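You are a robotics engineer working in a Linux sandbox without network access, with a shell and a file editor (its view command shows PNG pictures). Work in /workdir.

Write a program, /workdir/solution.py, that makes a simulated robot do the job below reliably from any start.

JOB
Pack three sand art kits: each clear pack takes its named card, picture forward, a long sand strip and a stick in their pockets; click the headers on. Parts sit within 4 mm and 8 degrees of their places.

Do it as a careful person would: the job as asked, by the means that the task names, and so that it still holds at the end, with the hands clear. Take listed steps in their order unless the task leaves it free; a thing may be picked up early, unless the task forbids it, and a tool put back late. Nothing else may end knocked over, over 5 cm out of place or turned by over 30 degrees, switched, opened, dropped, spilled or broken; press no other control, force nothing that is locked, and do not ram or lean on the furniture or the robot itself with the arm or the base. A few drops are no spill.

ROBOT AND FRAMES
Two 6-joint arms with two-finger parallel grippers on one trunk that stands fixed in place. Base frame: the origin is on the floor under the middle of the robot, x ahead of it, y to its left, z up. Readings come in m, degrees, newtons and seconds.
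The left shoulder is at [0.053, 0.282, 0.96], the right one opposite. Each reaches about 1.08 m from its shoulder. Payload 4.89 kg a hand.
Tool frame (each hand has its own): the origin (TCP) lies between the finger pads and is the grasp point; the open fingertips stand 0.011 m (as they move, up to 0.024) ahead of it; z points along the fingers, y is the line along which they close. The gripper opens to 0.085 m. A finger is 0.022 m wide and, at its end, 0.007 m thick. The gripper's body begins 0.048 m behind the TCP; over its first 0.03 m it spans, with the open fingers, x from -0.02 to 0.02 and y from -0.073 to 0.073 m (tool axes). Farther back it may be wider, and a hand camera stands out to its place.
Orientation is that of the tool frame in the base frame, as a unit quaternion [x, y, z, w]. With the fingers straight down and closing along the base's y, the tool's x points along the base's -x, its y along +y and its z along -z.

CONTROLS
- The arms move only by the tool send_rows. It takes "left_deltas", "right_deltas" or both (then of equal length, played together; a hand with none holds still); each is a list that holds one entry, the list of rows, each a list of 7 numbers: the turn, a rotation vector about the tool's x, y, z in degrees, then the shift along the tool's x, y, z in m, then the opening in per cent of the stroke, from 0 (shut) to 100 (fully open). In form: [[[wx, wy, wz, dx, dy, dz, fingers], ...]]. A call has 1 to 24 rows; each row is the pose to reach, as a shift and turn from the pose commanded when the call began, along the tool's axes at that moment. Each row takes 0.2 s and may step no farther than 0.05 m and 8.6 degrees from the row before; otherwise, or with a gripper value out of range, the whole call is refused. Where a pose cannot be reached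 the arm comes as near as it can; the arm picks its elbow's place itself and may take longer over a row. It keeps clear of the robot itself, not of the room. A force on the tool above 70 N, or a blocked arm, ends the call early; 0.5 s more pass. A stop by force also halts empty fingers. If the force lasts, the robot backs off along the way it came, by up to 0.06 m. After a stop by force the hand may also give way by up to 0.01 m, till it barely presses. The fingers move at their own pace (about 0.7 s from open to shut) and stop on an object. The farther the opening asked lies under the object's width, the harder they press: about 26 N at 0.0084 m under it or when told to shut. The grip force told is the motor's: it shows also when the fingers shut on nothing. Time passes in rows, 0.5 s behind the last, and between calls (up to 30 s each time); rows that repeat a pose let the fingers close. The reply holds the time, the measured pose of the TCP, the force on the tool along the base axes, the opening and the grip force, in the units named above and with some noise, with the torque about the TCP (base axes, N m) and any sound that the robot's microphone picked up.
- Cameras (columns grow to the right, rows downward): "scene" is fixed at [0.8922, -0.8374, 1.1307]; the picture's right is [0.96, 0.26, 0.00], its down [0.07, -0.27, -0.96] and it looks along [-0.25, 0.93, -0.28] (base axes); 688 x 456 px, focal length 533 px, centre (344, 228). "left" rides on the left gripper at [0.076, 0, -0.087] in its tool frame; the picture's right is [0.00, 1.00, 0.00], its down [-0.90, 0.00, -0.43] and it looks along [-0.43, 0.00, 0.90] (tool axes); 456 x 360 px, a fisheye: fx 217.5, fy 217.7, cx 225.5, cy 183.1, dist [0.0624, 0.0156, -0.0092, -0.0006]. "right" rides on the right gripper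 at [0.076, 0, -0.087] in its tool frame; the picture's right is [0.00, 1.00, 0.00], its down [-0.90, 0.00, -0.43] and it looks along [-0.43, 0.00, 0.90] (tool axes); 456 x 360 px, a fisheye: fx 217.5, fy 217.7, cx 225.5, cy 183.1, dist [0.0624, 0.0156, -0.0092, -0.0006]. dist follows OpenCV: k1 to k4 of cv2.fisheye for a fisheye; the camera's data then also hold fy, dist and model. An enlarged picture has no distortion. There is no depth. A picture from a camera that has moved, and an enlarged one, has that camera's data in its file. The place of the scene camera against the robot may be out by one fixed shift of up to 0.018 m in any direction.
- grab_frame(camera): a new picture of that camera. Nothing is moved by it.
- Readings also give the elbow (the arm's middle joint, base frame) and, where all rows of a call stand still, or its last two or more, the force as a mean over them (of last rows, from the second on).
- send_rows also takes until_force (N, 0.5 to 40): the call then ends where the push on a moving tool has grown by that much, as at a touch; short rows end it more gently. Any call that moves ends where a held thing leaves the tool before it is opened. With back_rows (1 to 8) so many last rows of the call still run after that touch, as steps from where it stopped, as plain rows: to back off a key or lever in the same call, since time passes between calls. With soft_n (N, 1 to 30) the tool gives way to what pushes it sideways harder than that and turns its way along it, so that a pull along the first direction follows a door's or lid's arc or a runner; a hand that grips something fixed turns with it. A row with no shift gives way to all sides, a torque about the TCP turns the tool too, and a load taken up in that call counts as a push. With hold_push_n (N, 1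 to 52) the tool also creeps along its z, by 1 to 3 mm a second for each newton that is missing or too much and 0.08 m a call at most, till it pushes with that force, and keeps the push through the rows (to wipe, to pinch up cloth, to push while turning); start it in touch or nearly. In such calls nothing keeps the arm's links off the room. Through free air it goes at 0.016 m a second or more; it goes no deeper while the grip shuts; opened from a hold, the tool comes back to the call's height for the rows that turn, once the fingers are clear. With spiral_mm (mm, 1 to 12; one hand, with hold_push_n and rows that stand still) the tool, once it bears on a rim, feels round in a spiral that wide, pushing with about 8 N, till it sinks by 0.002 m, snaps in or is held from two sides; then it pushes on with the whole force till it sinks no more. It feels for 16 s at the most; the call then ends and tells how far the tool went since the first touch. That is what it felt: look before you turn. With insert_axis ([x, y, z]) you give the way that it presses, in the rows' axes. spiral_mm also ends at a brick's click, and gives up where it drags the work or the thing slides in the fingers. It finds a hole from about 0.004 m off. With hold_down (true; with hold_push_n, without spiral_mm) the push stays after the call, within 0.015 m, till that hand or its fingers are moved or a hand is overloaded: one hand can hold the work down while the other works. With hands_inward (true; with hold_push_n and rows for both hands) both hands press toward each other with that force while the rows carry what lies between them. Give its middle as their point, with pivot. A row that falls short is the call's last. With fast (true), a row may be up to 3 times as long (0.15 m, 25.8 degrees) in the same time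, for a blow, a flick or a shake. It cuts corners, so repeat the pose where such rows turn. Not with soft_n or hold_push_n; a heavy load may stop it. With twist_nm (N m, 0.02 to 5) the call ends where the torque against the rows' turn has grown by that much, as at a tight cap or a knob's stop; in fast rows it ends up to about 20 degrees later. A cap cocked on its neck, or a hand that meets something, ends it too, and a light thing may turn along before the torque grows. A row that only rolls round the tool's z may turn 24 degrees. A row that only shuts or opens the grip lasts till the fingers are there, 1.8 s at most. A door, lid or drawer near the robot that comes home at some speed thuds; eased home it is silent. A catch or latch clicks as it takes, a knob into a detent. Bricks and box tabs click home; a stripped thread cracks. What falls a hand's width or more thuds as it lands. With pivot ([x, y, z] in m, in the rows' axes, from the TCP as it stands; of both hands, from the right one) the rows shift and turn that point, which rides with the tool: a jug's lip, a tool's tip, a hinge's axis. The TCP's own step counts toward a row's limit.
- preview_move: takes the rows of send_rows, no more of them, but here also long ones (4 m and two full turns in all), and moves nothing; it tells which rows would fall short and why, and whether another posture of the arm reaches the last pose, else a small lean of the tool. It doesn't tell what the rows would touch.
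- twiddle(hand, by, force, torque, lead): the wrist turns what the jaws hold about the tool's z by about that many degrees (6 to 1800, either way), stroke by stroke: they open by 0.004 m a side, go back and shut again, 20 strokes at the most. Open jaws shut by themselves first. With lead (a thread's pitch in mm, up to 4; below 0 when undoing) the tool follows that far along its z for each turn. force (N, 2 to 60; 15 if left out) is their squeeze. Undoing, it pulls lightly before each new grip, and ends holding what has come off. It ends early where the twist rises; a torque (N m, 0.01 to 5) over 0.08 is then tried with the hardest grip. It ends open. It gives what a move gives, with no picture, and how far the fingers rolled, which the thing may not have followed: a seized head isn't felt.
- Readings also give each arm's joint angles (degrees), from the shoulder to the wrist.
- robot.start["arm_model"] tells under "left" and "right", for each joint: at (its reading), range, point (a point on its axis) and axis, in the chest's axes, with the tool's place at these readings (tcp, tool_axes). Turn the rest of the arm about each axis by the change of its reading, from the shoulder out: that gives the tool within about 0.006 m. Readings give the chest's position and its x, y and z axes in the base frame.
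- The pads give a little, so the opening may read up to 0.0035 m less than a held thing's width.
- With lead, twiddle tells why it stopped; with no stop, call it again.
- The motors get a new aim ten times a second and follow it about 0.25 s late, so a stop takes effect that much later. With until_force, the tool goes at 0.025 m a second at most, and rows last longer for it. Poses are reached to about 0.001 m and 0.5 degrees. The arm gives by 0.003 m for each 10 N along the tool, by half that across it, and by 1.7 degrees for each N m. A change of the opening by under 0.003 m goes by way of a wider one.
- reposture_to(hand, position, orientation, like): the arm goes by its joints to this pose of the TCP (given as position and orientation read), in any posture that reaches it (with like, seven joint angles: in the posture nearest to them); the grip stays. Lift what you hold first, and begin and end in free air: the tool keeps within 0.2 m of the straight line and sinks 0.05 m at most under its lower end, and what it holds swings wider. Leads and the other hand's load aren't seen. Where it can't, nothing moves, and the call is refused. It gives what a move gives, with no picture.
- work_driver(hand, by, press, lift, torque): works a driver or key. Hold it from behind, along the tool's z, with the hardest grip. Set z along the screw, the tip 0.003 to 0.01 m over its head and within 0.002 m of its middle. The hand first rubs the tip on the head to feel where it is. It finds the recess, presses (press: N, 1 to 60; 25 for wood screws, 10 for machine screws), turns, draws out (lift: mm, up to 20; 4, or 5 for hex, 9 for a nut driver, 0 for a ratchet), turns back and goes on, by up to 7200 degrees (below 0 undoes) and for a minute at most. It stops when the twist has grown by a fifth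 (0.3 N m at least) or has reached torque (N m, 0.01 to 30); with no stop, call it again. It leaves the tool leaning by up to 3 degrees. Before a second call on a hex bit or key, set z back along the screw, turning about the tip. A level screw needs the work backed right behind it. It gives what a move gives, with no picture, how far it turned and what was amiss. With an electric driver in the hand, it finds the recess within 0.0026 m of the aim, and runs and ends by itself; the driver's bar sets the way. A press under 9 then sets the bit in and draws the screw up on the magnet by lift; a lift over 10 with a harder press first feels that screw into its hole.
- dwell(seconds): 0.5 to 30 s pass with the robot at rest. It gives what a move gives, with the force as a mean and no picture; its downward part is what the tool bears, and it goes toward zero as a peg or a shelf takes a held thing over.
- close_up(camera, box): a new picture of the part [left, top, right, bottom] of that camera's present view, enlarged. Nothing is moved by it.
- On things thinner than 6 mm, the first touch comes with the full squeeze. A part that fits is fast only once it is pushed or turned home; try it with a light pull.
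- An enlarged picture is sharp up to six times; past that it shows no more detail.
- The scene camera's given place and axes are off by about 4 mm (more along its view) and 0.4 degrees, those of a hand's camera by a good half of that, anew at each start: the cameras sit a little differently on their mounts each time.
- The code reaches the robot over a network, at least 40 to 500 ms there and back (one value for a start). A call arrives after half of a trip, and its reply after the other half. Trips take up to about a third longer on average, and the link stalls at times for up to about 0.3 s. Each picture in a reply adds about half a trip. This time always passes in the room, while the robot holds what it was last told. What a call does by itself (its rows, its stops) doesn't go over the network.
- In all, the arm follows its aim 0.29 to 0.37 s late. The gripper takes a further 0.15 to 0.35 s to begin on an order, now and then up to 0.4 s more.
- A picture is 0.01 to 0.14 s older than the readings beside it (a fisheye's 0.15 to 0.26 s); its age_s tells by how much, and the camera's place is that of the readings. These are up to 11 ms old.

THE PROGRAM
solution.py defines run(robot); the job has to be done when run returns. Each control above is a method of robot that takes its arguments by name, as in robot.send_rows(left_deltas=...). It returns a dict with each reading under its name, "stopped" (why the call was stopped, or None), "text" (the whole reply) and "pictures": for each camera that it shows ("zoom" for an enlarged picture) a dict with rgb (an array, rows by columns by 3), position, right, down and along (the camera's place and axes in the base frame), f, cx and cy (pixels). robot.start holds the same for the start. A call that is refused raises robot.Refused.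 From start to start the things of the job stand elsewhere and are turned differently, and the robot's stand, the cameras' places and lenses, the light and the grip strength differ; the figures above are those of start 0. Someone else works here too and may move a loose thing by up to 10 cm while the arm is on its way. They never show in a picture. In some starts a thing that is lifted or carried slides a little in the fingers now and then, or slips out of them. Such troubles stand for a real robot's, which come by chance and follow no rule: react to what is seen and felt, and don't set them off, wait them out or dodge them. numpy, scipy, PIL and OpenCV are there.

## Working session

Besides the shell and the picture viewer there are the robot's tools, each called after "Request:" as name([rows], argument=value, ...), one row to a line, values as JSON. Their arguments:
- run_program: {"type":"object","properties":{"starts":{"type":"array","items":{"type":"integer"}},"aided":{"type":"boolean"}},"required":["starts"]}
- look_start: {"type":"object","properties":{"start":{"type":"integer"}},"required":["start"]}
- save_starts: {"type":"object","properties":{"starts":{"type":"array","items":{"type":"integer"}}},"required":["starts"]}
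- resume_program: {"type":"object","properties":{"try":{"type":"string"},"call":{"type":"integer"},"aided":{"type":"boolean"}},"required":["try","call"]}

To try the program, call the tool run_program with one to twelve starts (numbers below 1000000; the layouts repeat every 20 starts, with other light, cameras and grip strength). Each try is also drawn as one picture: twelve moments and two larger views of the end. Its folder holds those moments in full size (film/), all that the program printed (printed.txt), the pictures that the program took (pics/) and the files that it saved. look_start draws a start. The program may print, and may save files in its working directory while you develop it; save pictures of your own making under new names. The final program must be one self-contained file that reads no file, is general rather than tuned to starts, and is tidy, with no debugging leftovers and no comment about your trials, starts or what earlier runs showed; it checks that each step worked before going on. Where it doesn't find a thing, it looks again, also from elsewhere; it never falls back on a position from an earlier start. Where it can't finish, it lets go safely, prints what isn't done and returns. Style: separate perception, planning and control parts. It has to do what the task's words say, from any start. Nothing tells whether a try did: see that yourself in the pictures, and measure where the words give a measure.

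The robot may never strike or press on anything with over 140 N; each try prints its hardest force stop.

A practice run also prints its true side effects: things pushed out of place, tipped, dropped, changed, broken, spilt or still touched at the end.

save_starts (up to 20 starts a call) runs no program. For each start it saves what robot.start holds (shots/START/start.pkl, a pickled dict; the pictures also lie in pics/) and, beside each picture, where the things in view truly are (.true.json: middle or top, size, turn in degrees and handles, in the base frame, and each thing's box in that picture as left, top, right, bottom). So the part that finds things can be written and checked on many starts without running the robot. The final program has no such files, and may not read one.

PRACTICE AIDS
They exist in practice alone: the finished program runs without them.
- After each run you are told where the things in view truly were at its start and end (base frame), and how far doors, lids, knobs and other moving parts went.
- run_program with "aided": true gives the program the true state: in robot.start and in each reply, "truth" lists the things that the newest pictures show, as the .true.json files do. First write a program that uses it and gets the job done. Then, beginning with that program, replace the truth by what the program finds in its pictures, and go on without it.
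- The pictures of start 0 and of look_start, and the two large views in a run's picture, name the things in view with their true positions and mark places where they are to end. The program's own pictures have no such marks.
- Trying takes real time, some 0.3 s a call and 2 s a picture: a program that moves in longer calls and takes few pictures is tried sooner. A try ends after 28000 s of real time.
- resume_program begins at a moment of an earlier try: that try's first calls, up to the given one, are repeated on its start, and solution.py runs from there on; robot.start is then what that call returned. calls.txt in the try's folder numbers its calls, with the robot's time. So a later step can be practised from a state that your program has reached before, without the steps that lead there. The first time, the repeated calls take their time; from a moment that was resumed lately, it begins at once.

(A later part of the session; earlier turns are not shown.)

```bash
cd /workdir; cat dev/src/1_perception.py
```

```text
# ======================================================================================
# Perception
# ======================================================================================


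class View:
    """A picture with the pose of the hand and of the camera that took it."""

    def __init__(self, picture, tool, mount, balance):
        self.picture, self.tool, self.camera = picture, tool, tool @ mount
        self.rgb = (picture['rgb'] * balance).astype(np.float32)
        self.size = np.array(self.rgb.shape[1::-1])
        self.maps = {}

    def project(self, points):
        """Pixel indices (column, row) of points in the base frame."""
        lens, local = self.picture, self.camera.inv() @ points
        if lens.get('model') == 'fisheye':
            radius = np.maximum(np.hypot(local[..., :1], local[..., 1:2]), 1e-9)
            angle = np.arctan2(radius, local[..., 2:])
            flat = local[..., :2] / radius * angle * np.polyval([*lens['dist'][::-1], 1], angle ** 2)
        else:
            flat = local[..., :2] / np.maximum(local[..., 2:], 1e-3)
        return flat * (lens['f'], lens.get('fy', lens['f'])) + (lens['cx'] - 0.5, lens['cy'] - 0.5)

    def square_around(self, points):
        """The smallest square of this picture that holds the points, as close_up takes it."""
        pixels = self.project(points)
        low, high = pixels.min(0), pixels.max(0)
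        side = int(np.clip((high - low).max(), 76, self.size.min()))
        corner = np.clip((low + high - side) / 2, 0, self.size - side).astype(int)
        return [int(v) for v in (*corner, *(corner + side))]

    def holds(self, pixels):
        return ((pixels > 2) & (pixels < self.size - 3)).all(-1)

    def colour_map(self, test):
        if test not in self.maps:
            hsv = cv2.cvtColor(cv2.GaussianBlur(self.rgb / 255, (0, 0), 0.6), cv2.COLOR_RGB2HSV)
            self.maps[test] = test(*cv2.split(hsv)).astype(np.float32)
        return self.maps[test]

    def share(self, test, points):
        """How well each of the points passes a colour test."""
        pixels = self.project(points)
        columns, rows = np.moveaxis(np.clip(pixels.round(), 0, self.size - 1).astype(int), -1, 0)
        return self.colour_map(test)[rows, columns] * self.holds(pixels)


def sample(image, pixels):
    return cv2.remap(image, pixels.astype(np.float32), None, cv2.INTER_LINEAR, borderMode=cv2.BORDER_REPLICATE)


def white_balance(view):
    """Gains that make the grey and white parts of a wide picture neutral."""
    pixels = view.picture['rgb'].reshape(-1, 3).astype(float)
    pixels = pixels[(pixels.min(1) > 70) & (pixels.max(1) < 245)]
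    gains = np.ones(3)
    for limit in (0.25, 0.12, 0.08, 0.08):
        balanced = pixels * gains
        grey = pixels[np.ptp(balanced, axis=1) < limit * balanced.max(1)]
        if len(grey) > 500:
            gains = np.median(grey[:, 1:2] / grey, axis=0)
    return gains


def scan(views, probes, spots, yaws, least=0.45):
    """Rough poses, best first, at which a pattern of colour probes fits the views."""
    test, _, points = probes[0]
    likely = spots[np.max([v.share(test, spots + points.mean(0)) for v in views], axis=0) > 0.2]
    found = []
    for yaw in yaws:
        turn = place(yaw=yaw)
        score = sum(weight * view.share(colour, likely[:, None] + turn @ offsets).mean(1)
                    for view in views for colour, weight, offsets in probes) / (2 * len(views))
        found += [(s - 1e-3 * abs(yaw), Pose(p, turn.R)) for s, p in zip(score[score > least], likely[score > least])]
    body = np.concatenate([offsets for _, weight, offsets in probes if weight > 0])
    claimed = [np.zeros(view.size[::-1], np.float32) for view in views]
    best = []
    for _, pose in sorted(found, key=lambda item: -item[0])[:4000]:
        pixels = [view.project(pose @ body) for view in views]
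        if max(sample(mask, p[None]).mean() for mask, p in zip(claimed, pixels)) < 0.35:
            best.append(pose)
            for mask, p in zip(claimed, pixels):
                hull = cv2.convexHull(p.round().astype(np.int32))
                cv2.fillConvexPoly(mask, hull, 1)
                cv2.polylines(mask, [hull], True, 1, 1 + mask.shape[0] // 60)
    return best


def outline(boxes, eye, spacing):
    """Points on the silhouette of boxes as seen from the eye, with their along and outward directions."""
    rows, axes = [], np.eye(3)
    for corners, along, (i, j) in itertools.product(boxes, range(3), lattice((0, 1), (0, 1), 0)[:, :2].astype(int)):
        a, b = (along + 1) % 3, (along + 2) % 3
        out_a, out_b = (2 * i - 1) * axes[a], (2 * j - 1) * axes[b]
        base = corners[i, a] * axes[a] + corners[j, b] * axes[b]
        if ((eye - base) @ out_a > 0) != ((eye - base) @ out_b > 0):
            low, high = corners[:, along]
            count = int(np.ceil((high - low) / spacing))
            rows += [(base + (low + (k + 0.5) / count * (high - low)) * axes[along], axes[along], out_a + out_b)
                     for k in range(count)]
    rows = np.array(rows)
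    inner = np.any([pierces(eye, rows[:, 0] + 0.2 * rows[:, 2], corners) for corners in boxes], axis=0)
    return rows[~inner].transpose(1, 0, 2)


STEP = 0.5      # pixels between the samples of an edge profile


def edge_profiles(view, boxes, pose, pivot, colour, keep, span):
    """Edge strength across a model's outline, and how far the outline moves with each coordinate."""
    eye = pose.inv() @ view.camera.p
    points, along, outward = outline(boxes, eye, 5 * np.linalg.norm(eye) / view.picture['f'])
    used = view.holds(view.project(pose @ points)) & keep(points)
    points, along, outward = points[used], along[used], outward[used]
    pixels = view.project(pose @ points)
    tangent = unit(view.project(pose @ (points + 0.1 * along)) - pixels)
    normal = tangent[:, ::-1] * (1, -1)
    normal *= np.sign(np.sum(normal * (view.project(pose @ (points + 0.1 * outward)) - pixels), 1, keepdims=True))
    motion = np.stack([np.sum(normal * (view.project(pose @ pivot @ place(*nudge) @ (points - pivot.p)) - pixels), 1)
                       for nudge in 0.01 * np.eye(6)], 1) / 0.01
    if not len(points):
        return np.zeros((0, 2 * span + 1)), np.zeros((0, 2 * span + 1)), motion
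    across = pixels[:, None] + STEP * np.arange(-span, span + 1)[:, None] * normal[:, None]
    normal, tangent = normal[:, None], tangent[:, None]
    step = np.linalg.norm(sum(sample(view.rgb, across + normal + k * tangent) - sample(view.rgb, across - normal + k * tangent)
                              for k in (-1.5, 0, 1.5)), axis=-1) / 3
    merit = np.ones_like(step)
    if colour:
        tint = view.colour_map(colour)
        merit = sample(tint, across - 2.2 * normal) * (1 - 0.75 * sample(tint, across + 2.2 * normal))
    return step, merit, motion


def search_edges(step, merit, motion, spans):
    """The change of pose within the spans that lays the most outline on edges."""
    strength = (merit * step / (step + 25)).astype(np.float32)
    rows, middle = np.arange(len(strength)), strength.shape[1] // 2
    cloud = np.random.default_rng(0).uniform(-1, 1, (3000, 6)) * spans
    cloud[0], best = 0, np.zeros(6)
    for scale in (1, 0.45, 0.2, 0.08):
        trials = np.clip(best + scale * cloud, -spans, spans)
        blur = max(0.6, 0.12 * scale * np.linalg.norm(motion * spans, axis=1).mean()) / STEP
        smooth = cv2.GaussianBlur(strength, (2 * int(3 * blur) + 1, 1), blur)
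        columns = np.clip((trials @ motion.T / STEP).round().astype(int) + middle, 0, 2 * middle)
        best = trials[np.argmax(smooth[rows, columns].sum(1))]
    return best


def nearest_edges(step, merit):
    """For each profile the offset in pixels of the edge near its middle, and how much that edge counts."""
    rows, middle = np.arange(len(step)), step.shape[1] // 2
    offsets = STEP * np.arange(-middle, middle + 1)
    peak = (step >= np.roll(step, 1, 1)) & (step > np.roll(step, -1, 1))
    peak[:, [0, 1, -2, -1]] = False
    worth = peak * merit * step / (step + 25)
    column = np.clip(np.argmax(worth * np.exp(-offsets ** 2 / 12), 1), 2, 2 * middle - 2)
    before, top, after = (step[rows, column + k] for k in (-2, 0, 2))
    bend = np.minimum(before - 2 * top + after, -1e-3)
    return offsets[column] + STEP * np.clip((before - after) / bend, -1, 1), worth[rows, column]


def fit(views, boxes, guess, spans, colour=None, keep=lambda points: np.ones(len(points), bool)):
    """Lay the outline of a model on the edges in the views.

    spans tells how far each coordinate of the guess may be off, in the guess's own frame; keep picks
    the outline points that are in sight. Gives the pose and the share of the outline that lies on edges.
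    """
    spans, change = np.array(spans, float), np.zeros(6)
    points = outline(boxes, guess.inv() @ views[0].camera.p, 2)[0]
    pivot = Pose(points[keep(points)].mean(0))
    for reach in (1, 0.3, 0, 0, 0):
        pose = guess @ pivot @ place(*change) @ pivot.inv()
        span = 9
        if reach:
            motion = np.concatenate([edge_profiles(v, boxes, pose, pivot, None, keep, 1)[2] for v in views])
            span += int(min(np.max(np.abs(motion) @ spans, initial=0) * reach, 150) / STEP)
        profiles = [edge_profiles(v, boxes, pose, pivot, colour, keep, span) for v in views]
        step, merit, motion = map(np.concatenate, zip(*profiles))
        if len(step) < 8:
            return guess, 0.0
        if reach:
            change += search_edges(step, merit, motion, spans * reach)
            continue
        offsets, worth = nearest_edges(step, merit)
        scaled, update = motion * spans, np.zeros(6)
        for _ in range(4):
            weights = worth / (1 + (offsets - scaled @ update) ** 2)
            update = np.linalg.solve(scaled.T * weights @ scaled + 6 * np.eye(6),
                                     scaled.T * weights @ offsets - 6 * change / np.maximum(spans, 1e-9))
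        change += update * spans
    support = np.mean((worth > 0.15) & (np.abs(offsets - scaled @ update) < 1.6))
    return guess @ pivot @ place(*change) @ pivot.inv(), float(support)


def camera_mount(view, width):
    """Where the camera really sits on the hand, from the open finger pads in its picture; None if unclear."""
    pads = [box(22, sorted((side * width / 2, side * (width / 2 + 7))), (-26, 11)) for side in (1, -1)]
    tool, support = fit([view], pads, view.tool, (6, 6, 6, 0, 0, 0), keep=lambda p: (p[:, 2] < 7) | (abs(p[:, 0]) < 7))
    return tool.inv() @ view.camera if support > 0.55 else None


def spot_stand(views):
    """Rough poses of the stand, anywhere within the arms' reach."""
    spots = lattice(np.arange(450, 1100, 7), np.arange(-600, 600, 7), np.arange(700, 900, 14))
    return scan(views, STAND_PROBES, spots, range(-18, 19, 6))


def measure_stand(view, rough):
    fits = (fit([view], LABELS, rough @ place(yaw=turn), (22, 14, 22, 0, 0, 4), NOT_WOOD) for turn in (0, -6, 6, -12, 12))
    return next((stand for stand, support in fits if support > 0.7), None)


def spot_parts(views, kind, stand, centre=(780, 0), reach=(340, 700), spacing=4):
    """Rough poses of the parts of a kind that wait on the counter about the centre."""
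    xs, ys = (np.arange(c - r, c + r, spacing) for c, r in zip(centre, reach))
    yaw = stand.coords()[5]
    yaws = {HEADER: range(-90, 90, 10), CARD: (yaw - 15, yaw, yaw + 15)}.get(kind, (yaw,))
    return scan(views, kind.probes, lattice(xs, ys, stand.p[2] - STAND_HEIGHT + kind.foot), yaws)


def measure_parts(views, kind, roughs):
    """The exact poses of the cards, strips or sticks in a rack that the views bear out, the clearest first."""
    fits = [fit(views, kind.boxes, rough, kind.play, kind.colour, lambda p: p[:, 2] >= 24) for rough in roughs[:8]]

    def distinct(a, b):     # neither the same place nor the same line of sight
        rays = [[unit((pose @ (0, 0, 0.7 * kind.height) - view.camera.p)[:2]) for pose in (a, b)] for view in views]
        return np.linalg.norm(a.p - b.p) > 12 and all(np.linalg.norm(p - q) > 0.01 for p, q in rays)

    found = []
    for pose, support in sorted(fits, key=lambda item: -item[1]):
        if support > 0.55 and all(distinct(pose, other) for other in found):
            found.append(pose)
    return found


def in_sight(view, points, blockers):
    """For each point whether none of the blockers (pose, box) hides it."""
    hidden = [pierces(pose.inv() @ view.camera.p, pose.inv() @ points, corners, 1) for pose, corners in blockers]
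    return ~np.any(hidden, axis=0)


def measure_header(view, rough, blockers):
    """The exact pose of a header that stands on the counter near a rough find; None if none does."""
    nearby = np.arange(-45, 46, 3)
    fits = []
    for guess in (rough, *scan([view], HEADER.probes, rough.p + lattice(nearby, nearby, 0), range(-90, 90, 6))[:2]):
        def keep(points):
            return in_sight(view, guess @ points, blockers)
        if keep(outline(HEADER.boxes, guess.inv() @ view.camera.p, 3)[0]).mean() > 0.45:
            fits.append(fit([view], HEADER.boxes, guess, HEADER.play, HEADER.colour, keep))
    seen, support = max(fits, key=lambda item: item[1], default=(None, 0))
    return seen if support > 0.65 else None


def ink(view, corner, across, down, cells):
    """How dark the print is in each cell of a flat patch, with zero mean and unit length."""
    fine = 10 * np.array(cells)
    a, b = np.meshgrid(*((np.arange(n) + 0.5) / n for n in fine))
    patch = sample(view.rgb, view.project(corner + a[..., None] * across + b[..., None] * down))[..., :2].sum(-1)
    paper = cv2.morphologyEx(patch, cv2.MORPH_CLOSE, np.ones((15, 15), np.uint8))
    cell = cv2.resize(1 - patch / np.maximum(paper, 1), cells, interpolation=cv2.INTER_AREA).ravel()
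    return unit(cell - cell.mean())


def label_ink(view, stand, offset):
    return ink(view, stand @ (-9.7, offset + 27, 0), stand.R @ (0, -54, 0), stand.R @ (-15, 0, 0), (18, 4))


def card_ink(view, card):
    return ink(view, card @ (-0.5, 34, 113), card.R @ (0, -68, 0), card.R @ (0, 0, -87), (8, 10))


def name_prints(inks, known):
    """A different name for each print, from the known ones; None unless every match is clear."""
    digits = {name: np.array(list(text), float) for name, text in known.items()}
    match = [{name: seen @ unit(d - d.mean()) for name, d in digits.items()} for seen in inks]
    names = [max(scores, key=scores.get) for scores in match]
    clear = all(scores[name] > 0.5 for scores, name in zip(match, names))
    return names if clear and len(set(names)) == len(names) else None


def measure_pack(view, pack):
    """From above: the pack's place across its slot, by the white back boards' top edge; None if unclear."""
    boards = [BACK_BOARD + (0, y, 0) for y in PACK_OFFSETS]
    seen, support = fit([view], boards, pack, (10, 0, 0, 0, 0, 0.6), NOT_WOOD,
                        lambda p: (p[:, 2] == 0) & (p[:, 0] == BACK_BOARD[1, 0]))
    return seen if support > 0.15 else None


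def measure_across(view, kind, part):
    """From the holding hand: a held part's pose, put right in the direction in which the fingers close."""
    spans = {HEADER: (2, 0, 0, 0, 0, 1.5), CARD: (1.5, 0, 0, 0, 1, 0)}.get(kind, (1.5, 0, 0, 0, 0, 0))
    boxes = (STRIP_PILLOWS,) if kind is STRIP else kind.boxes
    seen, support = fit([view], boxes, part, spans, kind.colour, lambda p: p[:, 2] < 0.55 * kind.height)
    return seen if support > 0.2 else part


def measure_rim(view, pack):
    """From the front: the pack's place along its slot and its height; None if unclear."""
    seen, support = fit([view], [RIM + (0, y, 0) for y in PACK_OFFSETS], pack, (1.5, 4, 3, 0.3, 0, 0), pale)
    return seen if support > 0.3 else None


def measure_along(view, kind, part):
    """From the front: a held part's pose, put right in the plane of the finger pads; None if it is not there."""
    seen, support = fit([view], kind.boxes, part, (0, 12, 14, 12, 0, 0), kind.colour,
                        lambda p: p[:, 2] < kind.height - kind.bite - 6)
    if support < 0.3:
        return None
    if kind in (STRIP, STICK):      # their outlines tell little of their height: see where the foot's colour ends
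        heights = np.arange(-38, 38, 0.25)
        shares = view.share(PINK if kind is STRIP else BAMBOO, seen @ lattice(0, 0, heights))
        rise = np.correlate(shares, np.repeat((-1, 1), 32)) / 32
        seen = seen @ place(z=heights[32 + np.argmax(rise)] - 0.9) if rise.max() > 0.3 else None
    return seen


def best_line(view, test, pose, line, direction):
    """The greatest share of a colour along a line of points that may be a little off in one direction."""
    shifts = np.arange(-3.5, 3.6, 0.25)[:, None, None] * direction
    return view.share(test, pose @ (line + shifts)).mean(1).max()


def is_in_place(front, above, kind, seat):
    """Whether a part shows at its place in a pack."""
    if kind is CARD:
        return best_line(above, PACKED_LIME, seat, lattice(0, range(-30, 31, 3), kind.height), (1, 0, 0)) > 0.6
    if kind is STRIP:
        return np.mean([front.share(test, seat @ points).mean() for test, weight, points in kind.probes if weight > 0]) > 0.5
    if kind is STICK:
        return best_line(front, PACKED_BAMBOO, seat, lattice(0, 0, range(45, 80, 3)), (0, 1, 0)) > 0.6
    seen, support = fit([front], kind.boxes, seat, (0, 4, 6, 6, 0, 0), kind.colour)
    return support > 0.4 and near(seen, seat, 2.5, 1.5)


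def sticks_out(front, kind, seat):
    """Whether the top of a card, strip or stick shows over the rim."""
    over_rim = lattice(0, 0, np.arange(1.5, 4, 0.5) - kind.pocket[2])
    return best_line(front, PURPLE if kind is STRIP else kind.colour, seat, over_rim, (0, 1, 0)) > 0.5
```

```bash
cd /workdir; cat dev/src/2_planning.py; cat dev/wrap.py
```

```text
# ======================================================================================
# Planning
# ======================================================================================


def heading(tool):
    """How far a hand is turned about the vertical from DOWN."""
    _, _, z, w = Rotation.from_matrix(tool.R @ DOWN.R.T).as_quat(canonical=True)
    return np.degrees(2 * np.arctan2(z, w))


def glide(start, goal, shift, turn):
    """Even steps from start to goal, turning the way that does not wind up the wrist."""
    a, b = heading(start), heading(goal)
    swing = place(yaw=-a).R @ start.R
    change = turn_of(swing.T @ place(yaw=-b).R @ goal.R)
    count = max(np.linalg.norm(goal.p - start.p) / shift, (abs(b - a) + np.linalg.norm(change)) / turn, 1)
    return [Pose(start.p + t * (goal.p - start.p),
                 place(yaw=a + t * (b - a)).R @ swing @ Rotation.from_rotvec(t * change, degrees=True).as_matrix())
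            for t in np.linspace(0, 1, int(np.ceil(count)) + 1)[1:]]


def viewpoint(target, distance, elevation, azimuth):
    """The hand pose whose camera looks at the target from that far, that high and along that heading."""
    frame = Pose(target, place(pitch=elevation, yaw=azimuth).R)
    return frame @ Pose((-distance, 0, 0), [[0, 0, 1], [1, 0, 0], [0, 1, 0]]) @ MOUNT.inv()


def overviews(sign):
    """Hand poses for a wide look over the counter, the usual one first."""
    return [viewpoint((x, sign * y, 760), *how, sign * azimuth) for x, y, how, azimuth in (
        (950, 230, (630, 44), 0), (860, 100, (440, 68), -45), (860, 420, (480, 60), 10), (850, -80, (440, 66), -65))]


def parking(sign):
    return viewpoint((830, 400 * sign, 760), 540, 52, 0)


def within_reach(tool, sign):
    """Whether an arm can hold its hand there with some stretch and some wrist turn to spare."""
    wrist = tool.p - 242 * tool.R[:, 2] - (60, 420 * sign, 960)
    bearing = np.degrees(np.arctan2(wrist[1], wrist[0]) + sign * np.arcsin(127 / np.hypot(*wrist[:2])))
    ahead, aside, _ = place(yaw=bearing).R.T
    link = unit(np.cross(tool.R[:, 2], aside))
    forearm_end = wrist - 100 * link * np.sign(link @ ahead)
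    return np.hypot(forearm_end @ ahead, forearm_end[2]) < 800 and abs(bearing - heading(tool)) < 160


# The nearly shut hand as balls in its own frame: x, y, z, radius.
HAND = np.array([(x, s * y, z, r) for s in (1, -1) for x, y, z, r in (
    (7, 9, 20, 4), (-7, 9, 20, 4), (5, 11, 11, 7), (-5, 11, 11, 7), (0, 13, 0, 12), (0, 17, -20, 14),
    (0, 33, -42, 18), (0, 42, -62, 21), (0, 15, -80, 36), (0, 0, -115, 44), (0, 0, -160, 48), (0, 0, -205, 52),
    (0, 0, -245, 62), (50, 0, -108, 24), (78, 8, -96, 22))])


def clearance(balls, obstacles):
    """The least gap between balls (x, y, z, radius) and obstacles (pose, box)."""
    gaps = []
    for pose, corners in obstacles:
        local = pose.inv() @ balls[:, :3]
        gaps.append(np.min(np.linalg.norm(local - np.clip(local, *corners), axis=1) - balls[:, 3]))
    return min(gaps, default=np.inf)


def hand_balls(tools):
    return np.concatenate([np.c_[tool @ HAND[:, :3], HAND[:, 3]] for tool in tools])


def pocket_pose(pack, kind, index, height, across=0.0, along=0.0):
    """The pose of a part that stands in line with its pocket, its foot that high over the rim."""
    return pack @ place(kind.pocket[0] + across, kind.pocket[1] + PACK_OFFSETS[index] + along, height)


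def waiting_pose(pack, kind, index):
    """Where a part is held to be measured: over the rim's front, so that the back boards show behind it."""
    return pocket_pose(pack, kind, index, 25, -13 - kind.pocket[0])


def front_viewpoint(pack, index, distance=225, elevation=0):
    return viewpoint(pack @ (0, PACK_OFFSETS[index], -7), distance, elevation, pack.coords()[5])


def pushing_pose(pack, kind, index, tool):
    """Where a shut hand, turned as it is, has its lower fingertip corner on the top of a part that is home."""
    top = pocket_pose(pack, kind, index, max(kind.pocket[2] + kind.height, 0)).p
    corners = lattice((-11, 11), 0, FINGER_REACH) @ tool.R.T
    return Pose(top - corners[np.argmin(corners[:, 2])], tool.R)


def with_lean(pack, stand):
    """The pack's pose with the lean that goes with the place of its rim."""
    coords = (stand.inv() @ pack).coords()
    rocked = np.degrees((coords[0] - PACK_IN_STAND.p[0]) / PACK_ROCK_RADIUS)
    coords[4] = np.clip(PACK_IN_STAND.coords()[4] + rocked, -2, 2)
    return stand @ place(*coords)


@dataclass
class Pick:
    hold: Pose          # the hand in the part's frame
    grasp: Pose
    hover: Pose
    way: tuple          # hand poses up to the height at which the part is carried
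    cost: float


def grasp_choices(kind):
    """Ways to take a part, the plainest first: cost, flip, tilt in the pads' plane, offset, bite, lean, retreat."""
    ranges = (0,), range(0, 41, 5), (0,), (kind.bite,), (0,), (0, 50)
    if kind is HEADER:
        ranges = (0, 180), range(-25, 46, 5), (0, 14, -14, 26, -26, 33, -33), (kind.bite, 13), (0, 15, -15), (0, 50, 100)
    return sorted((abs(tilt - 5) + 1.5 * abs(offset) + 2 * (kind.bite - bite) + 4 * abs(lean) + 0.2 * retreat,
                   flip, tilt, offset, bite, lean, retreat)
                  for flip, tilt, offset, bite, lean, retreat in itertools.product(*ranges))


def plan_pick(kind, part, sign, goals, carry_height, obstacles):
    """The simplest grasp that takes a part from where it waits and can hold it at the goals; None if none."""
    if kind is not HEADER:
        part = part @ place(z=10, pitch=-part.coords()[4]) @ place(z=-10)     # upright in its slot
    for cost, flip, tilt, offset, bite, lean, retreat in grasp_choices(kind):
        tips = place(0, offset, kind.height - bite)
        fingers = place(roll=-sign * tilt) @ place(yaw=-90 * sign) @ DOWN @ place(z=-FINGER_REACH)
        hold, grasp = tips @ fingers, part @ place(yaw=flip) @ tips @ place(pitch=lean) @ fingers
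        if clearance(hand_balls([grasp]), obstacles) < 2:
            continue
        lift = grasp.raised(50)
        homeward = unit(np.array((60, 420 * sign, grasp.p[2])) - grasp.p)
        top = Pose(grasp.p + retreat * homeward, grasp.R).raised(carry_height - part.p[2])
        if not all(within_reach(tool, sign) for tool in (grasp, lift, top, *(goal @ hold for goal in goals))):
            continue
        tools = glide(grasp, lift, 13, 5) + glide(lift, top, 25, 5)
        feet = np.concatenate([tool @ hold.inv() @ lattice(0, (-36, 0, 36), 12) for tool in tools[3:]])
        if clearance(np.r_[hand_balls(tools), np.c_[feet, np.full(len(feet), 10)]], obstacles) > 2:
            return Pick(hold, grasp, grasp.raised(bite + 20), (lift, top), cost)
    return None


# ---------------------------------------------------------------- development wrapper
import pickle, time, traceback
DEVLOG = []
def plain(o, seen={}):
    if isinstance(o, View):
        if not hasattr(o, '_png'):
            o._png = cv2.imencode('.png', o.picture['rgb'])[1].tobytes()
        pic = {k: v for k, v in o.picture.items() if k != 'rgb'}
        ok = o.picture['rgb'].reshape(-1, 3).astype(float).sum(0)
        return {'_': 'View', 'png': o._png, 'pic': pic, 'tool': plain(o.tool), 'camera': plain(o.camera), 'balance': o.rgb.reshape(-1, 3).astype(float).sum(0) / ok}
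    if isinstance(o, Pose): return {'_': 'Pose', 'p': o.p, 'R': o.R}
    if type(o).__name__ == 'Kind': return {'_': 'Kind', 'name': o.name}
    if isinstance(o, tuple) and hasattr(o, '_fields'): return tuple(plain(x) for x in o)
    if isinstance(o, (list, tuple)): return type(o)(plain(x) for x in o)
    if isinstance(o, dict): return {k: plain(v) for k, v in o.items()}
    if hasattr(o, '__dataclass_fields__'): return {'_': 'data', 'cls': type(o).__name__, 'f': {k: plain(getattr(o, k)) for k in o.__dataclass_fields__}}
    if callable(o): return None
    return o
def note(name, *args, out=None):
    DEVLOG.append((name, plain(args), plain(out)))
def _spy(name):
    f = globals()[name]
    def g(*a, **k):
        args = plain(a)
        out = f(*a, **k)
        DEVLOG.append((name, args, plain(out)))
        return out
    globals()[name] = g
for _n in SPY:
    if _n in globals(): _spy(_n)
_run = run
def run(robot):
    try:
        _run(robot)
    except Exception:
        print(traceback.format_exc()[-1500:])
    finally:
        pickle.dump(DEVLOG, open('log.pkl', 'wb'))
```

```bash
cd /workdir; cat dev/src/3_control.py
```

```text
# ======================================================================================
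# Control
# ======================================================================================


class Stuck(Exception):
    """A step cannot be finished."""


class Dropped(Exception):
    """The part is no longer between the fingers."""


class Arm:
    """One arm with its gripper and its camera."""

    ROW_SHIFT, ROW_TURN, ROWS = 40.0, 7.0, 22

    def __init__(self, robot, side):
        self.robot, self.side = robot, side
        self.sign = 1 if side == 'left' else -1
        self.opening = STROKE
        self.mount, self.balance = MOUNT, np.ones(3)
        self.snapped = False
        self.read(robot.start)

    def read(self, reply):
        turn = Rotation.from_quat(reply[self.side + '_orientation']).as_matrix()
        self.pose = Pose(np.array(reply[self.side + '_position']) * 1000, turn)
        self.width = reply[self.side + '_gripper_width'] * 1000
        self.force = np.array(reply[self.side + '_wrist_force'])
        self.stopped = reply['stopped']
        self.snapped |= 'snap' in reply['text']

    def send(self, steps, **options):
        """Play poses that are given in the hand's own frame."""
        rows = [[*map(float, turn_of(s.R)), *map(float, s.p / 1000), 100 * self.opening / STROKE] for s in steps]
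        self.read(self.robot.send_rows(**{self.side + '_deltas': [rows]}, **options))

    def move(self, *goals, pace=ROW_SHIFT):
        """Go through the goals in straight lines. Tells whether the last one was reached."""
        path = []
        for start, goal in zip((self.pose,) + goals, goals):
            path += glide(start, goal, pace, self.ROW_TURN) + [goal]
        while path:
            rows, path = path[:self.ROWS], path[self.ROWS:]
            self.send([self.pose.inv() @ row for row in rows + rows[-1:]])
            if self.stopped or not near(self.pose, rows[-1], 7, 1.4):
                return False
        return True

    def settle(self, goal, tip):
        """Creep up on a pose until a point that rides with the hand is in place.

        The joints move in small jumps, so each further try is content with a little less.
        """
        if not near(self.pose, goal, 4, 1.5) and not self.move(goal, pace=10):
            return
        for tolerance in np.linspace(0.3, 0.8, 7):
            miss = (self.pose @ tip).p - (goal @ tip).p
            if np.all(np.abs(miss) < (tolerance, tolerance, 1.0)) and near(self.pose, goal, 2.5, 0.4):
                return
            self.send([place(*(0.8 * (self.pose.inv() @ goal).coords()))] * 2)
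            if self.stopped:
                return

    def press(self, shift, force, pace):
        """Move straight by the shift, but stop at a touch. Tells whether the way was free."""
        count = int(np.clip(np.ceil(np.linalg.norm(shift) / pace), 1, self.ROWS))
        self.send([Pose(self.pose.R.T @ shift * k / count) for k in range(1, count + 1)], until_force=force)
        return not self.stopped

    def grip(self, opening):
        self.opening = opening
        self.send([Pose()] * 2)

    def holds(self, kind):
        """Whether a thing as thick as the part is between the shut fingers."""
        width, least, most = self.width, 0.5 * kind.thickness, kind.thickness + 2.5
        if not least + 0.4 < width < most:
            width = np.median([self.wait() for _ in range(3)])
        return least < width < most

    def wait(self):
        self.read(self.robot.dwell(seconds=0.5))
        return self.width

    def view(self, picture):
        axes = np.c_[picture['right'], picture['down'], picture['along']]
        tool = Pose(self.pose.p, Rotation.from_matrix(axes @ MOUNT.R.T).as_matrix())
        return View(picture, tool, self.mount, self.balance)

    def look(self):
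        return self.view(self.robot.grab_frame(camera=self.side)['pictures'][self.side])

    def look_at(self, points):
        """An enlarged picture that takes in the points."""
        lens = View(self.robot.start['pictures'][self.side], self.pose, self.mount, self.balance)
        return self.view(self.robot.close_up(camera=self.side, box=lens.square_around(points))['pictures']['zoom'])


class Packer:
    """The job, step by step. One hand carries a part while the other watches the pack from the front."""

    NUDGES = ((0, 0), (0, 0), (-1, 0), (1, 0), (0, 1.2), (0, -1.2), (-2, 0), (1.6, 0))

    def __init__(self, robot):
        self.left, self.right = Arm(robot, 'left'), Arm(robot, 'right')
        self.stand = self.pack = self.names = None
        self.waiting = {}       # kind -> the parts last seen waiting: {name or number: pose}
        self.block = None       # the block that holds strips and sticks
        self.done = set()       # (kind, index of the pack)
        self.load = None        # arm, kind and pick of the part in hand

    # ---------------------------------------------------------------------- getting about

    def travel(self, arm, goal):
        """Go to a pose by a way that passes over everything on the counter."""
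        if near(arm.pose, goal, 4, 1):
            return True
        height = self.stand.p[2] + 185 if self.stand else 0
        corners = [pose.raised(height - pose.p[2]) for pose in (arm.pose, goal) if pose.p[2] < height - 10]
        return arm.move(*corners, goal)

    def park(self, arm):
        arm.opening = STROKE
        self.travel(arm, parking(arm.sign))

    def other(self, arm):
        return self.left if arm is self.right else self.right

    # ---------------------------------------------------------------------- looking

    def find_stand(self):
        """Find the stand, read its labels and check both cameras against their own fingers."""
        arms = self.left, self.right
        for turn in range(len(overviews(1))):
            views = []
            for arm in arms:
                self.travel(arm, overviews(arm.sign)[turn])
                if turn == 0:
                    arm.balance = white_balance(arm.look())
                views.append(arm.look())
                self.park(arm)
            for rough in spot_stand(views)[:2]:
                sights = [self.inspect_stand(arm, rough) for arm in arms]
                if all(sights) and sights[0][1] == sights[1][1]:
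                    self.stand = place(*np.mean([stand.coords() for stand, _ in sights], axis=0))
                    self.pack, self.names = self.stand @ PACK_IN_STAND, sights[0][1]
                    return
        raise Stuck('the stand with its three labels was not found')

    def inspect_stand(self, arm, rough):
        sight = None
        for elevation in (55, 68, 42):
            self.travel(arm, viewpoint(rough @ (-20, 0, 0), 340, elevation, rough.coords()[5]))
            mount = camera_mount(arm.look_at(arm.pose @ lattice((-14, 14), (-56, 56), (-28, 14))), arm.width)
            arm.mount = mount or arm.mount
            view = arm.look_at(rough @ lattice((-35, 0), (-150, 150), (-25, 0)))
            stand = measure_stand(view, rough)
            names = stand and name_prints([label_ink(view, stand, y) for y in PACK_OFFSETS], LABEL_PRINTS)
            sight = (stand, names) if names else sight
            if mount and names:
                break
        self.park(arm)
        return sight

    def survey(self, arm, kind, turn):
        """Look for the waiting parts of a kind; each turn looks from somewhere else."""
        count = 3 - sum(k is kind for k, _ in self.done)
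        arm.opening = STROKE
        if kind is STICK and self.block and turn % 2 == 0:
            return self.inspect_rack(arm, kind, self.block @ (0, -30, 0), turn, count)
        self.travel(arm, overviews(arm.sign)[turn % 4])
        view = arm.look()
        roughs = spot_parts([view], kind, self.stand)
        roughs = [rough for rough in roughs if in_sight(view, rough @ lattice(0, 0, 20), self.fixtures())]
        if kind is HEADER:
            found = []
            for rough in roughs[:count + 2]:
                header = len(found) < count and self.inspect_header(arm, rough)
                if header and all(np.linalg.norm(header.p - other.p) > 15 for other in found):
                    found.append(header)
            return dict(enumerate(found))
        if not roughs:
            return {}
        group = [rough.p for rough in roughs[:count] if np.linalg.norm(rough.p - roughs[0].p) < 250]
        return self.inspect_rack(arm, kind, np.mean(group, axis=0), turn, count)

    def inspect_header(self, arm, rough):
        view = arm.look_at(rough @ lattice((-35, 35), (-70, 70), (0, 50)))
        return measure_header(view, rough, self.fixtures() + [(arm.pose, corners) for corners in finger_boxes(arm.width)])

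    def inspect_rack(self, arm, kind, centre, turn, count):
        """Measure the cards, strips or sticks that stand about the centre from two sides."""
        distance, elevation, azimuths, half = (330, 28, (15, 45), 135) if kind is CARD else (280, 25, (-35, 30), 100)
        target = centre + (0, 0, 0.6 * kind.height)
        views = []
        for azimuth in azimuths:
            self.travel(arm, viewpoint(target, distance, elevation + 4 * (turn % 4), azimuth + self.stand.coords()[5]))
            views.append(arm.look_at(target + lattice((-0.6 * half, 0.6 * half), (-0.8 * half, 0.8 * half), (-40, 40))))
        roughs = spot_parts(views, kind, self.stand, centre[:2], (150, 150), 1.5 if kind is STICK else 3)
        parts = measure_parts(views, kind, roughs)[:count]
        if kind is CARD:
            names = name_prints([unit(sum(card_ink(view, card) for view in views)) for card in parts], CARD_PRINTS)
            return dict(zip(names or (), parts))
        if kind is STRIP and parts and count == 3:
            self.block = place(*np.mean([part.coords() for part in parts], axis=0))
        return dict(enumerate(parts))

    # ---------------------------------------------------------------------- fetching

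    def fixtures(self):
        """The stand, the packs with the headers that are on, and the block, each as pose and box."""
        things = [(self.stand, STAND), (self.pack, PACKS)] + ([(self.block, BLOCK)] if self.block else [])
        return things + [(pocket_pose(self.pack, k, i, k.pocket[2]), b) for k, i in self.done if k is HEADER for b in k.boxes]

    def obstacles(self, kind, key):
        things = [(self.stand, COUNTER)]
        if kind is HEADER:
            things += self.fixtures()
            things += [(pose, b) for other, pose in self.waiting[kind].items() if other != key for b in kind.boxes]
        return things

    def plan(self, arm, kind, index, key):
        goals = [waiting_pose(self.pack, kind, index), pocket_pose(self.pack, kind, index, 0)]
        height = self.pack.p[2] + 25 + 25 * any(k is HEADER for k, _ in self.done)
        return plan_pick(kind, self.waiting[kind][key], arm.sign, goals, height, self.obstacles(kind, key))

    def choose(self, arm, kind, index):
        """The waiting part that suits the pack best, with the way to pick it."""
        keys = [key for key in self.waiting.get(kind, ()) if kind is not CARD or key == self.names[index]]
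        picks = [(key, pick) for key in keys if (pick := self.plan(arm, kind, index, key))]
        return min(picks, key=lambda item: item[1].cost + item[1].grasp.p[0] / 100, default=(None, None))

    def fetch(self, arm, kind, index, key, pick):
        """Grasp the part. Gives the pick as it was made, or None if the hand stayed empty."""
        arm.opening = opening = 13 if kind is HEADER else kind.thickness + 22
        if not (self.travel(arm, pick.way[-1]) and arm.move(*pick.way[-2::-1], pick.hover)):
            return None
        if kind is HEADER:
            pick = self.confirm_header(arm, index, key, pick)
            if not pick:
                return None
        if arm.press(pick.grasp.p - arm.pose.p, force=6, pace=6):
            arm.grip(0)
            if arm.holds(kind):
                return pick
            arm.grip(opening)
        arm.move(pick.way[0], pace=15)
        return None

    def confirm_header(self, arm, index, key, pick):
        """Headers stand loose: see from close by that this one is still where the pick expects it."""
        for _ in range(3):
            expected = self.waiting[HEADER][key]
            found = self.inspect_header(arm, expected)
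            if not found:
                break
            self.waiting[HEADER][key] = found
            better = self.plan(arm, HEADER, index, key)
            if not better or not near(better.hover, pick.hover, 30, 30):
                break
            pick = better
            arm.move(pick.hover)
            if near(found, expected, 6, 4):
                return pick
        arm.move(*pick.way)
        return None

    # ---------------------------------------------------------------------- inserting

    def check_hold(self, arm, kind):
        if not arm.holds(kind):
            raise Dropped

    def carry(self, arm, kind, *goals, **options):
        arm.move(*goals, **options)
        self.check_hold(arm, kind)

    def sight_along(self, arm, kind, index, held):
        """The part's pose in the hand as the watching hand sees it against the rim, or None."""
        watcher = self.other(arm)
        view = watcher.look_at(self.pack @ (lattice(0, (-62, 62), (-32, 88)) + (0, PACK_OFFSETS[index], 0)))
        rim = measure_rim(view, self.pack)
        part = rim and measure_along(view, kind, rim @ self.pack.inv() @ arm.pose @ held)
        return part and arm.pose.inv() @ self.pack @ rim.inv() @ part

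    def line_up(self, arm, kind, index, held, nudge):
        """Measure pack and part and bring the part's foot just over its pocket. Gives its pose in the hand, or None."""
        self.carry(arm, kind, waiting_pose(self.pack, kind, index) @ held.inv())
        self.travel(self.other(arm), front_viewpoint(self.pack, index))
        edge = self.pack @ lattice(9, PACK_OFFSETS[index] + arm.sign * np.array((95, -45)), 0)
        above = arm.look_at(np.r_[edge, arm.pose @ held @ lattice((-20, 20), 0, (0, 0.5 * kind.height))])
        pack = measure_pack(above, self.pack)
        if not pack:
            return None
        self.pack = with_lean(pack, self.stand)
        held = self.sight_along(arm, kind, index, held)
        if not held:
            return None
        held = above.tool.inv() @ measure_across(above, kind, above.tool @ held)
        goal = pocket_pose(self.pack, kind, index, 3, *nudge)
        for _ in range(3):
            arm.settle(goal @ held.inv(), held)
            self.check_hold(arm, kind)
            held = self.sight_along(arm, kind, index, held)
            if not held:
                return None
            _, along, height, roll, _, _ = (goal.inv() @ arm.pose @ held).coords()
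            if abs(along) < 0.7 and abs(height) < 1.5 and abs(roll) < 0.8:
                break
        return held

    def depth(self, arm, held):
        return -(self.pack.inv() @ arm.pose @ held).p[2]

    def sink(self, arm, kind, held, depth, force, pace):
        """Lower the part along the pack until its foot is that deep or it meets that force. Gives the depth."""
        arm.press(self.pack.R @ (0, 0, self.depth(arm, held) - depth), force, pace)
        self.check_hold(arm, kind)
        return self.depth(arm, held)

    def enter(self, arm, kind, held):
        """Lower a lined-up part as far as the fingers can take it. Tells whether it went in."""
        if kind is HEADER:
            depth = self.sink(arm, kind, held, 11, force=8, pace=1.5)
            if depth > 3 and not arm.snapped:
                depth = self.sink(arm, kind, held, 16, force=18, pace=1.0)
            return arm.snapped or depth > 8
        fingertips = (held.inv() @ lattice((-11, 11), 0, FINGER_REACH))[:, 2].min()
        return (self.sink(arm, kind, held, 9, force=3, pace=1.5) > 4
                and self.sink(arm, kind, held, fingertips - 4, force=6, pace=4) > fingertips - 12)

    def insert(self, arm, kind, index, held):
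        """Put the held part into its pocket, or click the header on. Tells whether that worked."""
        for nudge in self.NUDGES:
            seen = self.line_up(arm, kind, index, held, nudge)
            if seen:
                held = seen
                if self.enter(arm, kind, held):
                    return True
                self.carry(arm, kind, self.risen(arm, self.depth(arm, held) + 10), pace=8)
        return False

    def risen(self, arm, height):
        return Pose(arm.pose.p + self.pack.R @ (0, 0, height), arm.pose.R)

    def let_go(self, arm, kind):
        arm.grip(kind.thickness + 12)
        self.load = None
        arm.move(self.risen(arm, 50), pace=15)

    def put_back(self, arm, kind, pick):
        """Set the held part down where it came from."""
        self.park(self.other(arm))
        if arm.pose.p[2] > pick.way[0].p[2] + 10:
            self.travel(arm, pick.way[-1])
        for nudge in self.NUDGES:
            arm.move(Pose(pick.way[0].p + (*nudge, 0), pick.grasp.R), pace=15)
            arm.press(pick.grasp.p - pick.way[0].p, force=4, pace=3)
            if arm.pose.p[2] < pick.grasp.p[2] + 12:
                break
        self.let_go(arm, kind)

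    def push_home(self, arm, kind, index):
        """Press a part that stands proud down with the shut fingertips."""
        arm.grip(0)
        above = arm.pose
        home = pushing_pose(self.pack, kind, index, above)
        arm.move(Pose((*home.p[:2], above.p[2]), above.R))
        arm.press(home.p - arm.pose.p - (0, 0, 7 if kind is HEADER else 0), force=20 if kind is HEADER else 4, pace=2.5)
        arm.move(above, pace=15)

    def make_sure(self, arm, kind, index):
        """See that the part which was let go sits right; if not, push it home and look from elsewhere."""
        seat, watcher = pocket_pose(self.pack, kind, index, kind.pocket[2]), self.other(arm)
        middle = (0, PACK_OFFSETS[index], 0)
        for elevation in (0, 12):
            self.travel(watcher, front_viewpoint(self.pack, index, elevation=elevation))
            front = watcher.look_at(self.pack @ (lattice(0, (-62, 62), (-105, 45)) + middle))
            above = arm.look_at(self.pack @ (lattice((-15, 15), (-48, 48), 0) + middle)) if kind is CARD else None
            home = elevation > 0 or (arm.snapped if kind is HEADER else not sticks_out(front, kind, seat))
            if home and is_in_place(front, above, kind, seat):
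                return True
            if elevation == 0:
                self.push_home(arm, kind, index)
        return False

    def deliver(self, arm, kind, index, pick):
        """Take the grasped part to its pack and leave it there. Tells whether it sits right."""
        self.load, arm.snapped = (arm, kind, pick), False
        try:
            self.carry(arm, kind, pick.way[0], pace=10)
            self.carry(arm, kind, *pick.way[1:])
            if not self.insert(arm, kind, index, pick.hold.inv()):
                self.put_back(arm, kind, pick)
                return False
        except Dropped:
            self.load = None
            if np.linalg.norm((self.pack.inv() @ arm.pose @ pick.hold.inv()).p[:2] - (0, PACK_OFFSETS[index])) > 45:
                return False
        self.let_go(arm, kind)
        return self.make_sure(arm, kind, index)

    # ---------------------------------------------------------------------- the job

    def pack_part(self, kind, index):
        """Bring one part into one pack; where it is missed or lost, look for it again. Tells whether that worked."""
        arm = self.left if kind is CARD else self.right
        looks = failures = 0
        while looks < 5 and failures < 6:
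            self.park(self.other(arm))
            key, pick = self.choose(arm, kind, index)
            if not pick:
                self.waiting[kind] = self.survey(arm, kind, looks)
                looks += 1
                continue
            pick = self.fetch(arm, kind, index, key, pick)
            if pick and self.deliver(arm, kind, index, pick):
                del self.waiting[kind][key]
                return True
            self.waiting[kind], looks, failures = {}, 0, failures + 1
        return False

    def work(self):
        """Cards first, then strips and sticks; a header goes only on a pack that is full."""
        self.find_stand()
        for kind, index in itertools.product(KINDS, range(3)):
            ready = kind is not HEADER or all((other, index) in self.done for other in KINDS[:-1])
            if ready and self.pack_part(kind, index):
                self.done.add((kind, index))

    def finish(self):
        """Put down what is still held, draw the hands back and tell what is not done."""
        for kind, index in itertools.product(KINDS, range(3)):
            if (kind, index) not in self.done:
                print(f'Not done: the {kind.name} of pack {index + 1} from the left.')
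        if self.load:
            self.put_back(*self.load)
        self.park(self.right)
        if self.pack:
            self.travel(self.left, front_viewpoint(self.pack, 1, distance=340, elevation=15))


def run(robot):
    packer = Packer(robot)
    try:
        packer.work()
    except (Stuck, robot.Refused) as trouble:
        print(f'Stopped: {trouble}')
    packer.finish()
```

```bash
cd /workdir/runs; ls 016_start32 | head -30; ls 016_start32/pics | wc -l; grep -n -B12 -A6 "left the tool" 016_start32/said.txt | cut -c1-220; echo; grep -n -B8 -A3 "left the tool" 016_start37/said.txt | cut -c1-220; head -5 016_start32/calls.txt | cut -c1-300
```

```text
calls.txt
film
film.png
log.pkl
pics
printed.txt
said.txt
solution.py
166
33-275   sink 45.9 45.6 [-0.6  0.4 -0.3] x -0.4
34-279   sure strip 1
35-283 choose strip 2 0 [ 8.225e+02 -2.448e+02  7.630e+02  1.000e-01 -1.000e-01  2.000e-01]
36-293   grip 5.6 [ 0.   0.1 -0.1]
37-310   lined (0, 0) [ 0.3  0.5  1.7  0.4  0.1 -0.1] slid [-0.1 -0.2  1.3 -0.   0.   0. ] pack [-2.9 -0. ]
38-313   sink 9.0 8.4 [ 0.7  0.3 -0.2] x 0.1
39-316   sink 43.7 44.2 [-0.5  1.2  0.1] x -0.9
40-320   sure strip 2
41-325 choose stick 0 None None
42-338 survey stick 0 {0: [822.0, -286.0, -0.0], 1: [762.0, -286.0, -0.0], 2: [702.0, -286.0, -0.0]}
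43-338 choose stick 0 0 [ 7.018e+02 -2.863e+02  7.639e+02  2.500e+00  2.300e+00 -1.000e-01]
44-350   grip 3.1 [ 0.3  0.1 -0.3]
45:358     ! right [ 732.8  -13.1 1011. ] 0.2 heard: thud | stopped in row 10 (right hand): the held thing left the tool; the commanded pose is now the measured one
46-358     short right [ 732.8  -13.1 1011.  -178.8    5.3  -89.8] [ 737.2   33.6 1010.  -178.2    5.   -90. ]
47-361   NOT HELD stick [ 732.8  -14.1 1011.9] 0.2
48-361 choose stick 0 None None
49-374 survey stick 0 {0: [822.0, -286.0, -0.0], 1: [762.0, -286.0, -0.0]}
50-374 choose stick 0 0 [ 7.624e+02 -2.863e+02  7.638e+02  2.400e+00  1.700e+00 -1.000e-01]
51-388   grip 3.3 [0.3 0.7 0.4]

12-125 choose card 1 0 [768.7 341.7 765.5  -0.   -3.    0. ]
13-133   grip 1.1 [ 0.6  0.2 -0.2]
14-152   lined (0, 0) [-0.4  0.4  3.3  0.1  0.2 -0.2] slid [-0.2 -0.1 -0.5 -0.1  0.  -0. ] pack [ 0.7 -0.3]
15-156   sink 9.0 8.9 [ 0.3  0.2 -0.3] x -0.8
16-162   sink 93.6 93.9 [ 0.8 -0.3  0.5] x -1.0
17-166   sure card 1
18-171 choose card 2 0 [ 6.572e+02  4.979e+02  7.648e+02 -1.000e-01 -3.200e+00  1.000e-01]
19-181   grip 1.0 [-0.1  0.2 -0.7]
20:197     ! left [ 713.4   19.2 1003.8] 0.0 stopped in row 7 (left hand): the held thing left the tool; the commanded pose is now the measured one
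21-197     short left [ 713.4   19.2 1003.8 -179.8    2.    90. ] [ 714.    19.1 1001.7  179.8    2.    90. ]
22-201   NOT HELD card [ 713.4   19.3 1003.9] 0.0
23-208   grip 0.0 [ 0.  -0.3  0.1]
1 1.8 s send_rows
2 2.1 s grab_frame
3 2.7 s grab_frame
4 5.2 s send_rows
5 7.9 s send_rows
```

```bash
cd /workdir/runs; for d in 01[2-6]_*; do grep -H "left the tool" $d/said.txt | sed -E 's/ +/ /g' | cut -c1-170; done; ls -d 0* | tr '\n' ' '
```

```text
014_start0/said.txt:247 ! right [762. -96.5 885.7] 0.1 stopped in row 7 (right hand): the held thing left the tool; the commanded pose is now the measured one
015_start23/said.txt:494 ! right [ 653.8 -443.2 853.4] 0.4 stopped in row 7 (right hand): the held thing left the tool; the commanded pose is now the measured one
016_start32/said.txt:358 ! right [ 732.8 -13.1 1011. ] 0.2 heard: thud | stopped in row 10 (right hand): the held thing left the tool; the commanded pose is now the measu
016_start33/said.txt:59 ! left [761.8 222.4 934.9] 0.1 stopped in row 8 (left hand): the held thing left the tool; the commanded pose is now the measured one
016_start33/said.txt:418 ! right [ 703.8 -343.2 907.3] 0.0 stopped in row 8 (right hand): the held thing left the tool; the commanded pose is now the measured one
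016_start34/said.txt:54 ! left [761.8 321.8 935.5] 0.0 stopped in row 7 (left hand): the held thing left the tool; the commanded pose is now the measured one
016_start34/said.txt:235 ! right [739.4 127.7 989.3] 0.0 heard: thud | stopped in row 11 (right hand): the held thing left the tool; the commanded pose is now the measure
016_start35/said.txt:484 ! right [ 820.4 -243.6 958.9] 0.0 heard: thud | stopped in row 8 (right hand): the held thing left the tool; the commanded pose is now the measur
016_start37/said.txt:197 ! left [ 713.4 19.2 1003.8] 0.0 stopped in row 7 (left hand): the held thing left the tool; the commanded pose is now the measured one
016_start44/said.txt:146 ! left [ 774.8 131. 1037.9] 0.1 heard: thud | stopped in row 10 (left hand): the held thing left the tool; the commanded pose is now the measured
002_start1 003_start0 004_start0 005_start0 006_start0 007_start0 008_start0 009_start0 009_start1 009_start2 009_start3 010_start0 011_start0 012_start13 012_start16 012_start3 012_start7 013_start1 014_start0 014_start15 014_start16 014_start18 015_start20 015_start21 015_start22 015_start23 015_start24 015_start25 015_start26 015_start27 015_start28 015_start29 015_start30 015_start31 016_start32 016_start33 016_start34 016_start35 016_start36 016_start37 016_start38 016_start39 016_start40 016_start43 016_start44 016_start45 grep: 012_start13/said.txt: No such file or directory
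grep: 012_start16/said.txt: No such file or directory
grep: 012_start3/said.txt: No such file or directory
grep: 012_start7/said.txt: No such file or directory
```

```bash
cd /workdir/runs; ls 016_start32/film; python3 -c "
from PIL import Image
import glob
for f in sorted(glob.glob('016_start32/film/*'))[-3:]: print(f, Image.open(f).size)
print(Image.open('016_start32/film.png').size)"; ls 016_start32/pics | tail -4
```

```text
00_0s.png
01_26s.png
02_53s.png
03_87s.png
04_116s.png
05_152s.png
06_201s.png
07_254s.png
08_316s.png
09_418s.png
10_520s.png
11_628s.png
016_start32/film/09_418s.png (640, 400)
016_start32/film/10_520s.png (640, 400)
016_start32/film/11_628s.png (640, 400)
(1280, 1000)
322_zoom.json
322_zoom.png
326_zoom.json
326_zoom.png
```

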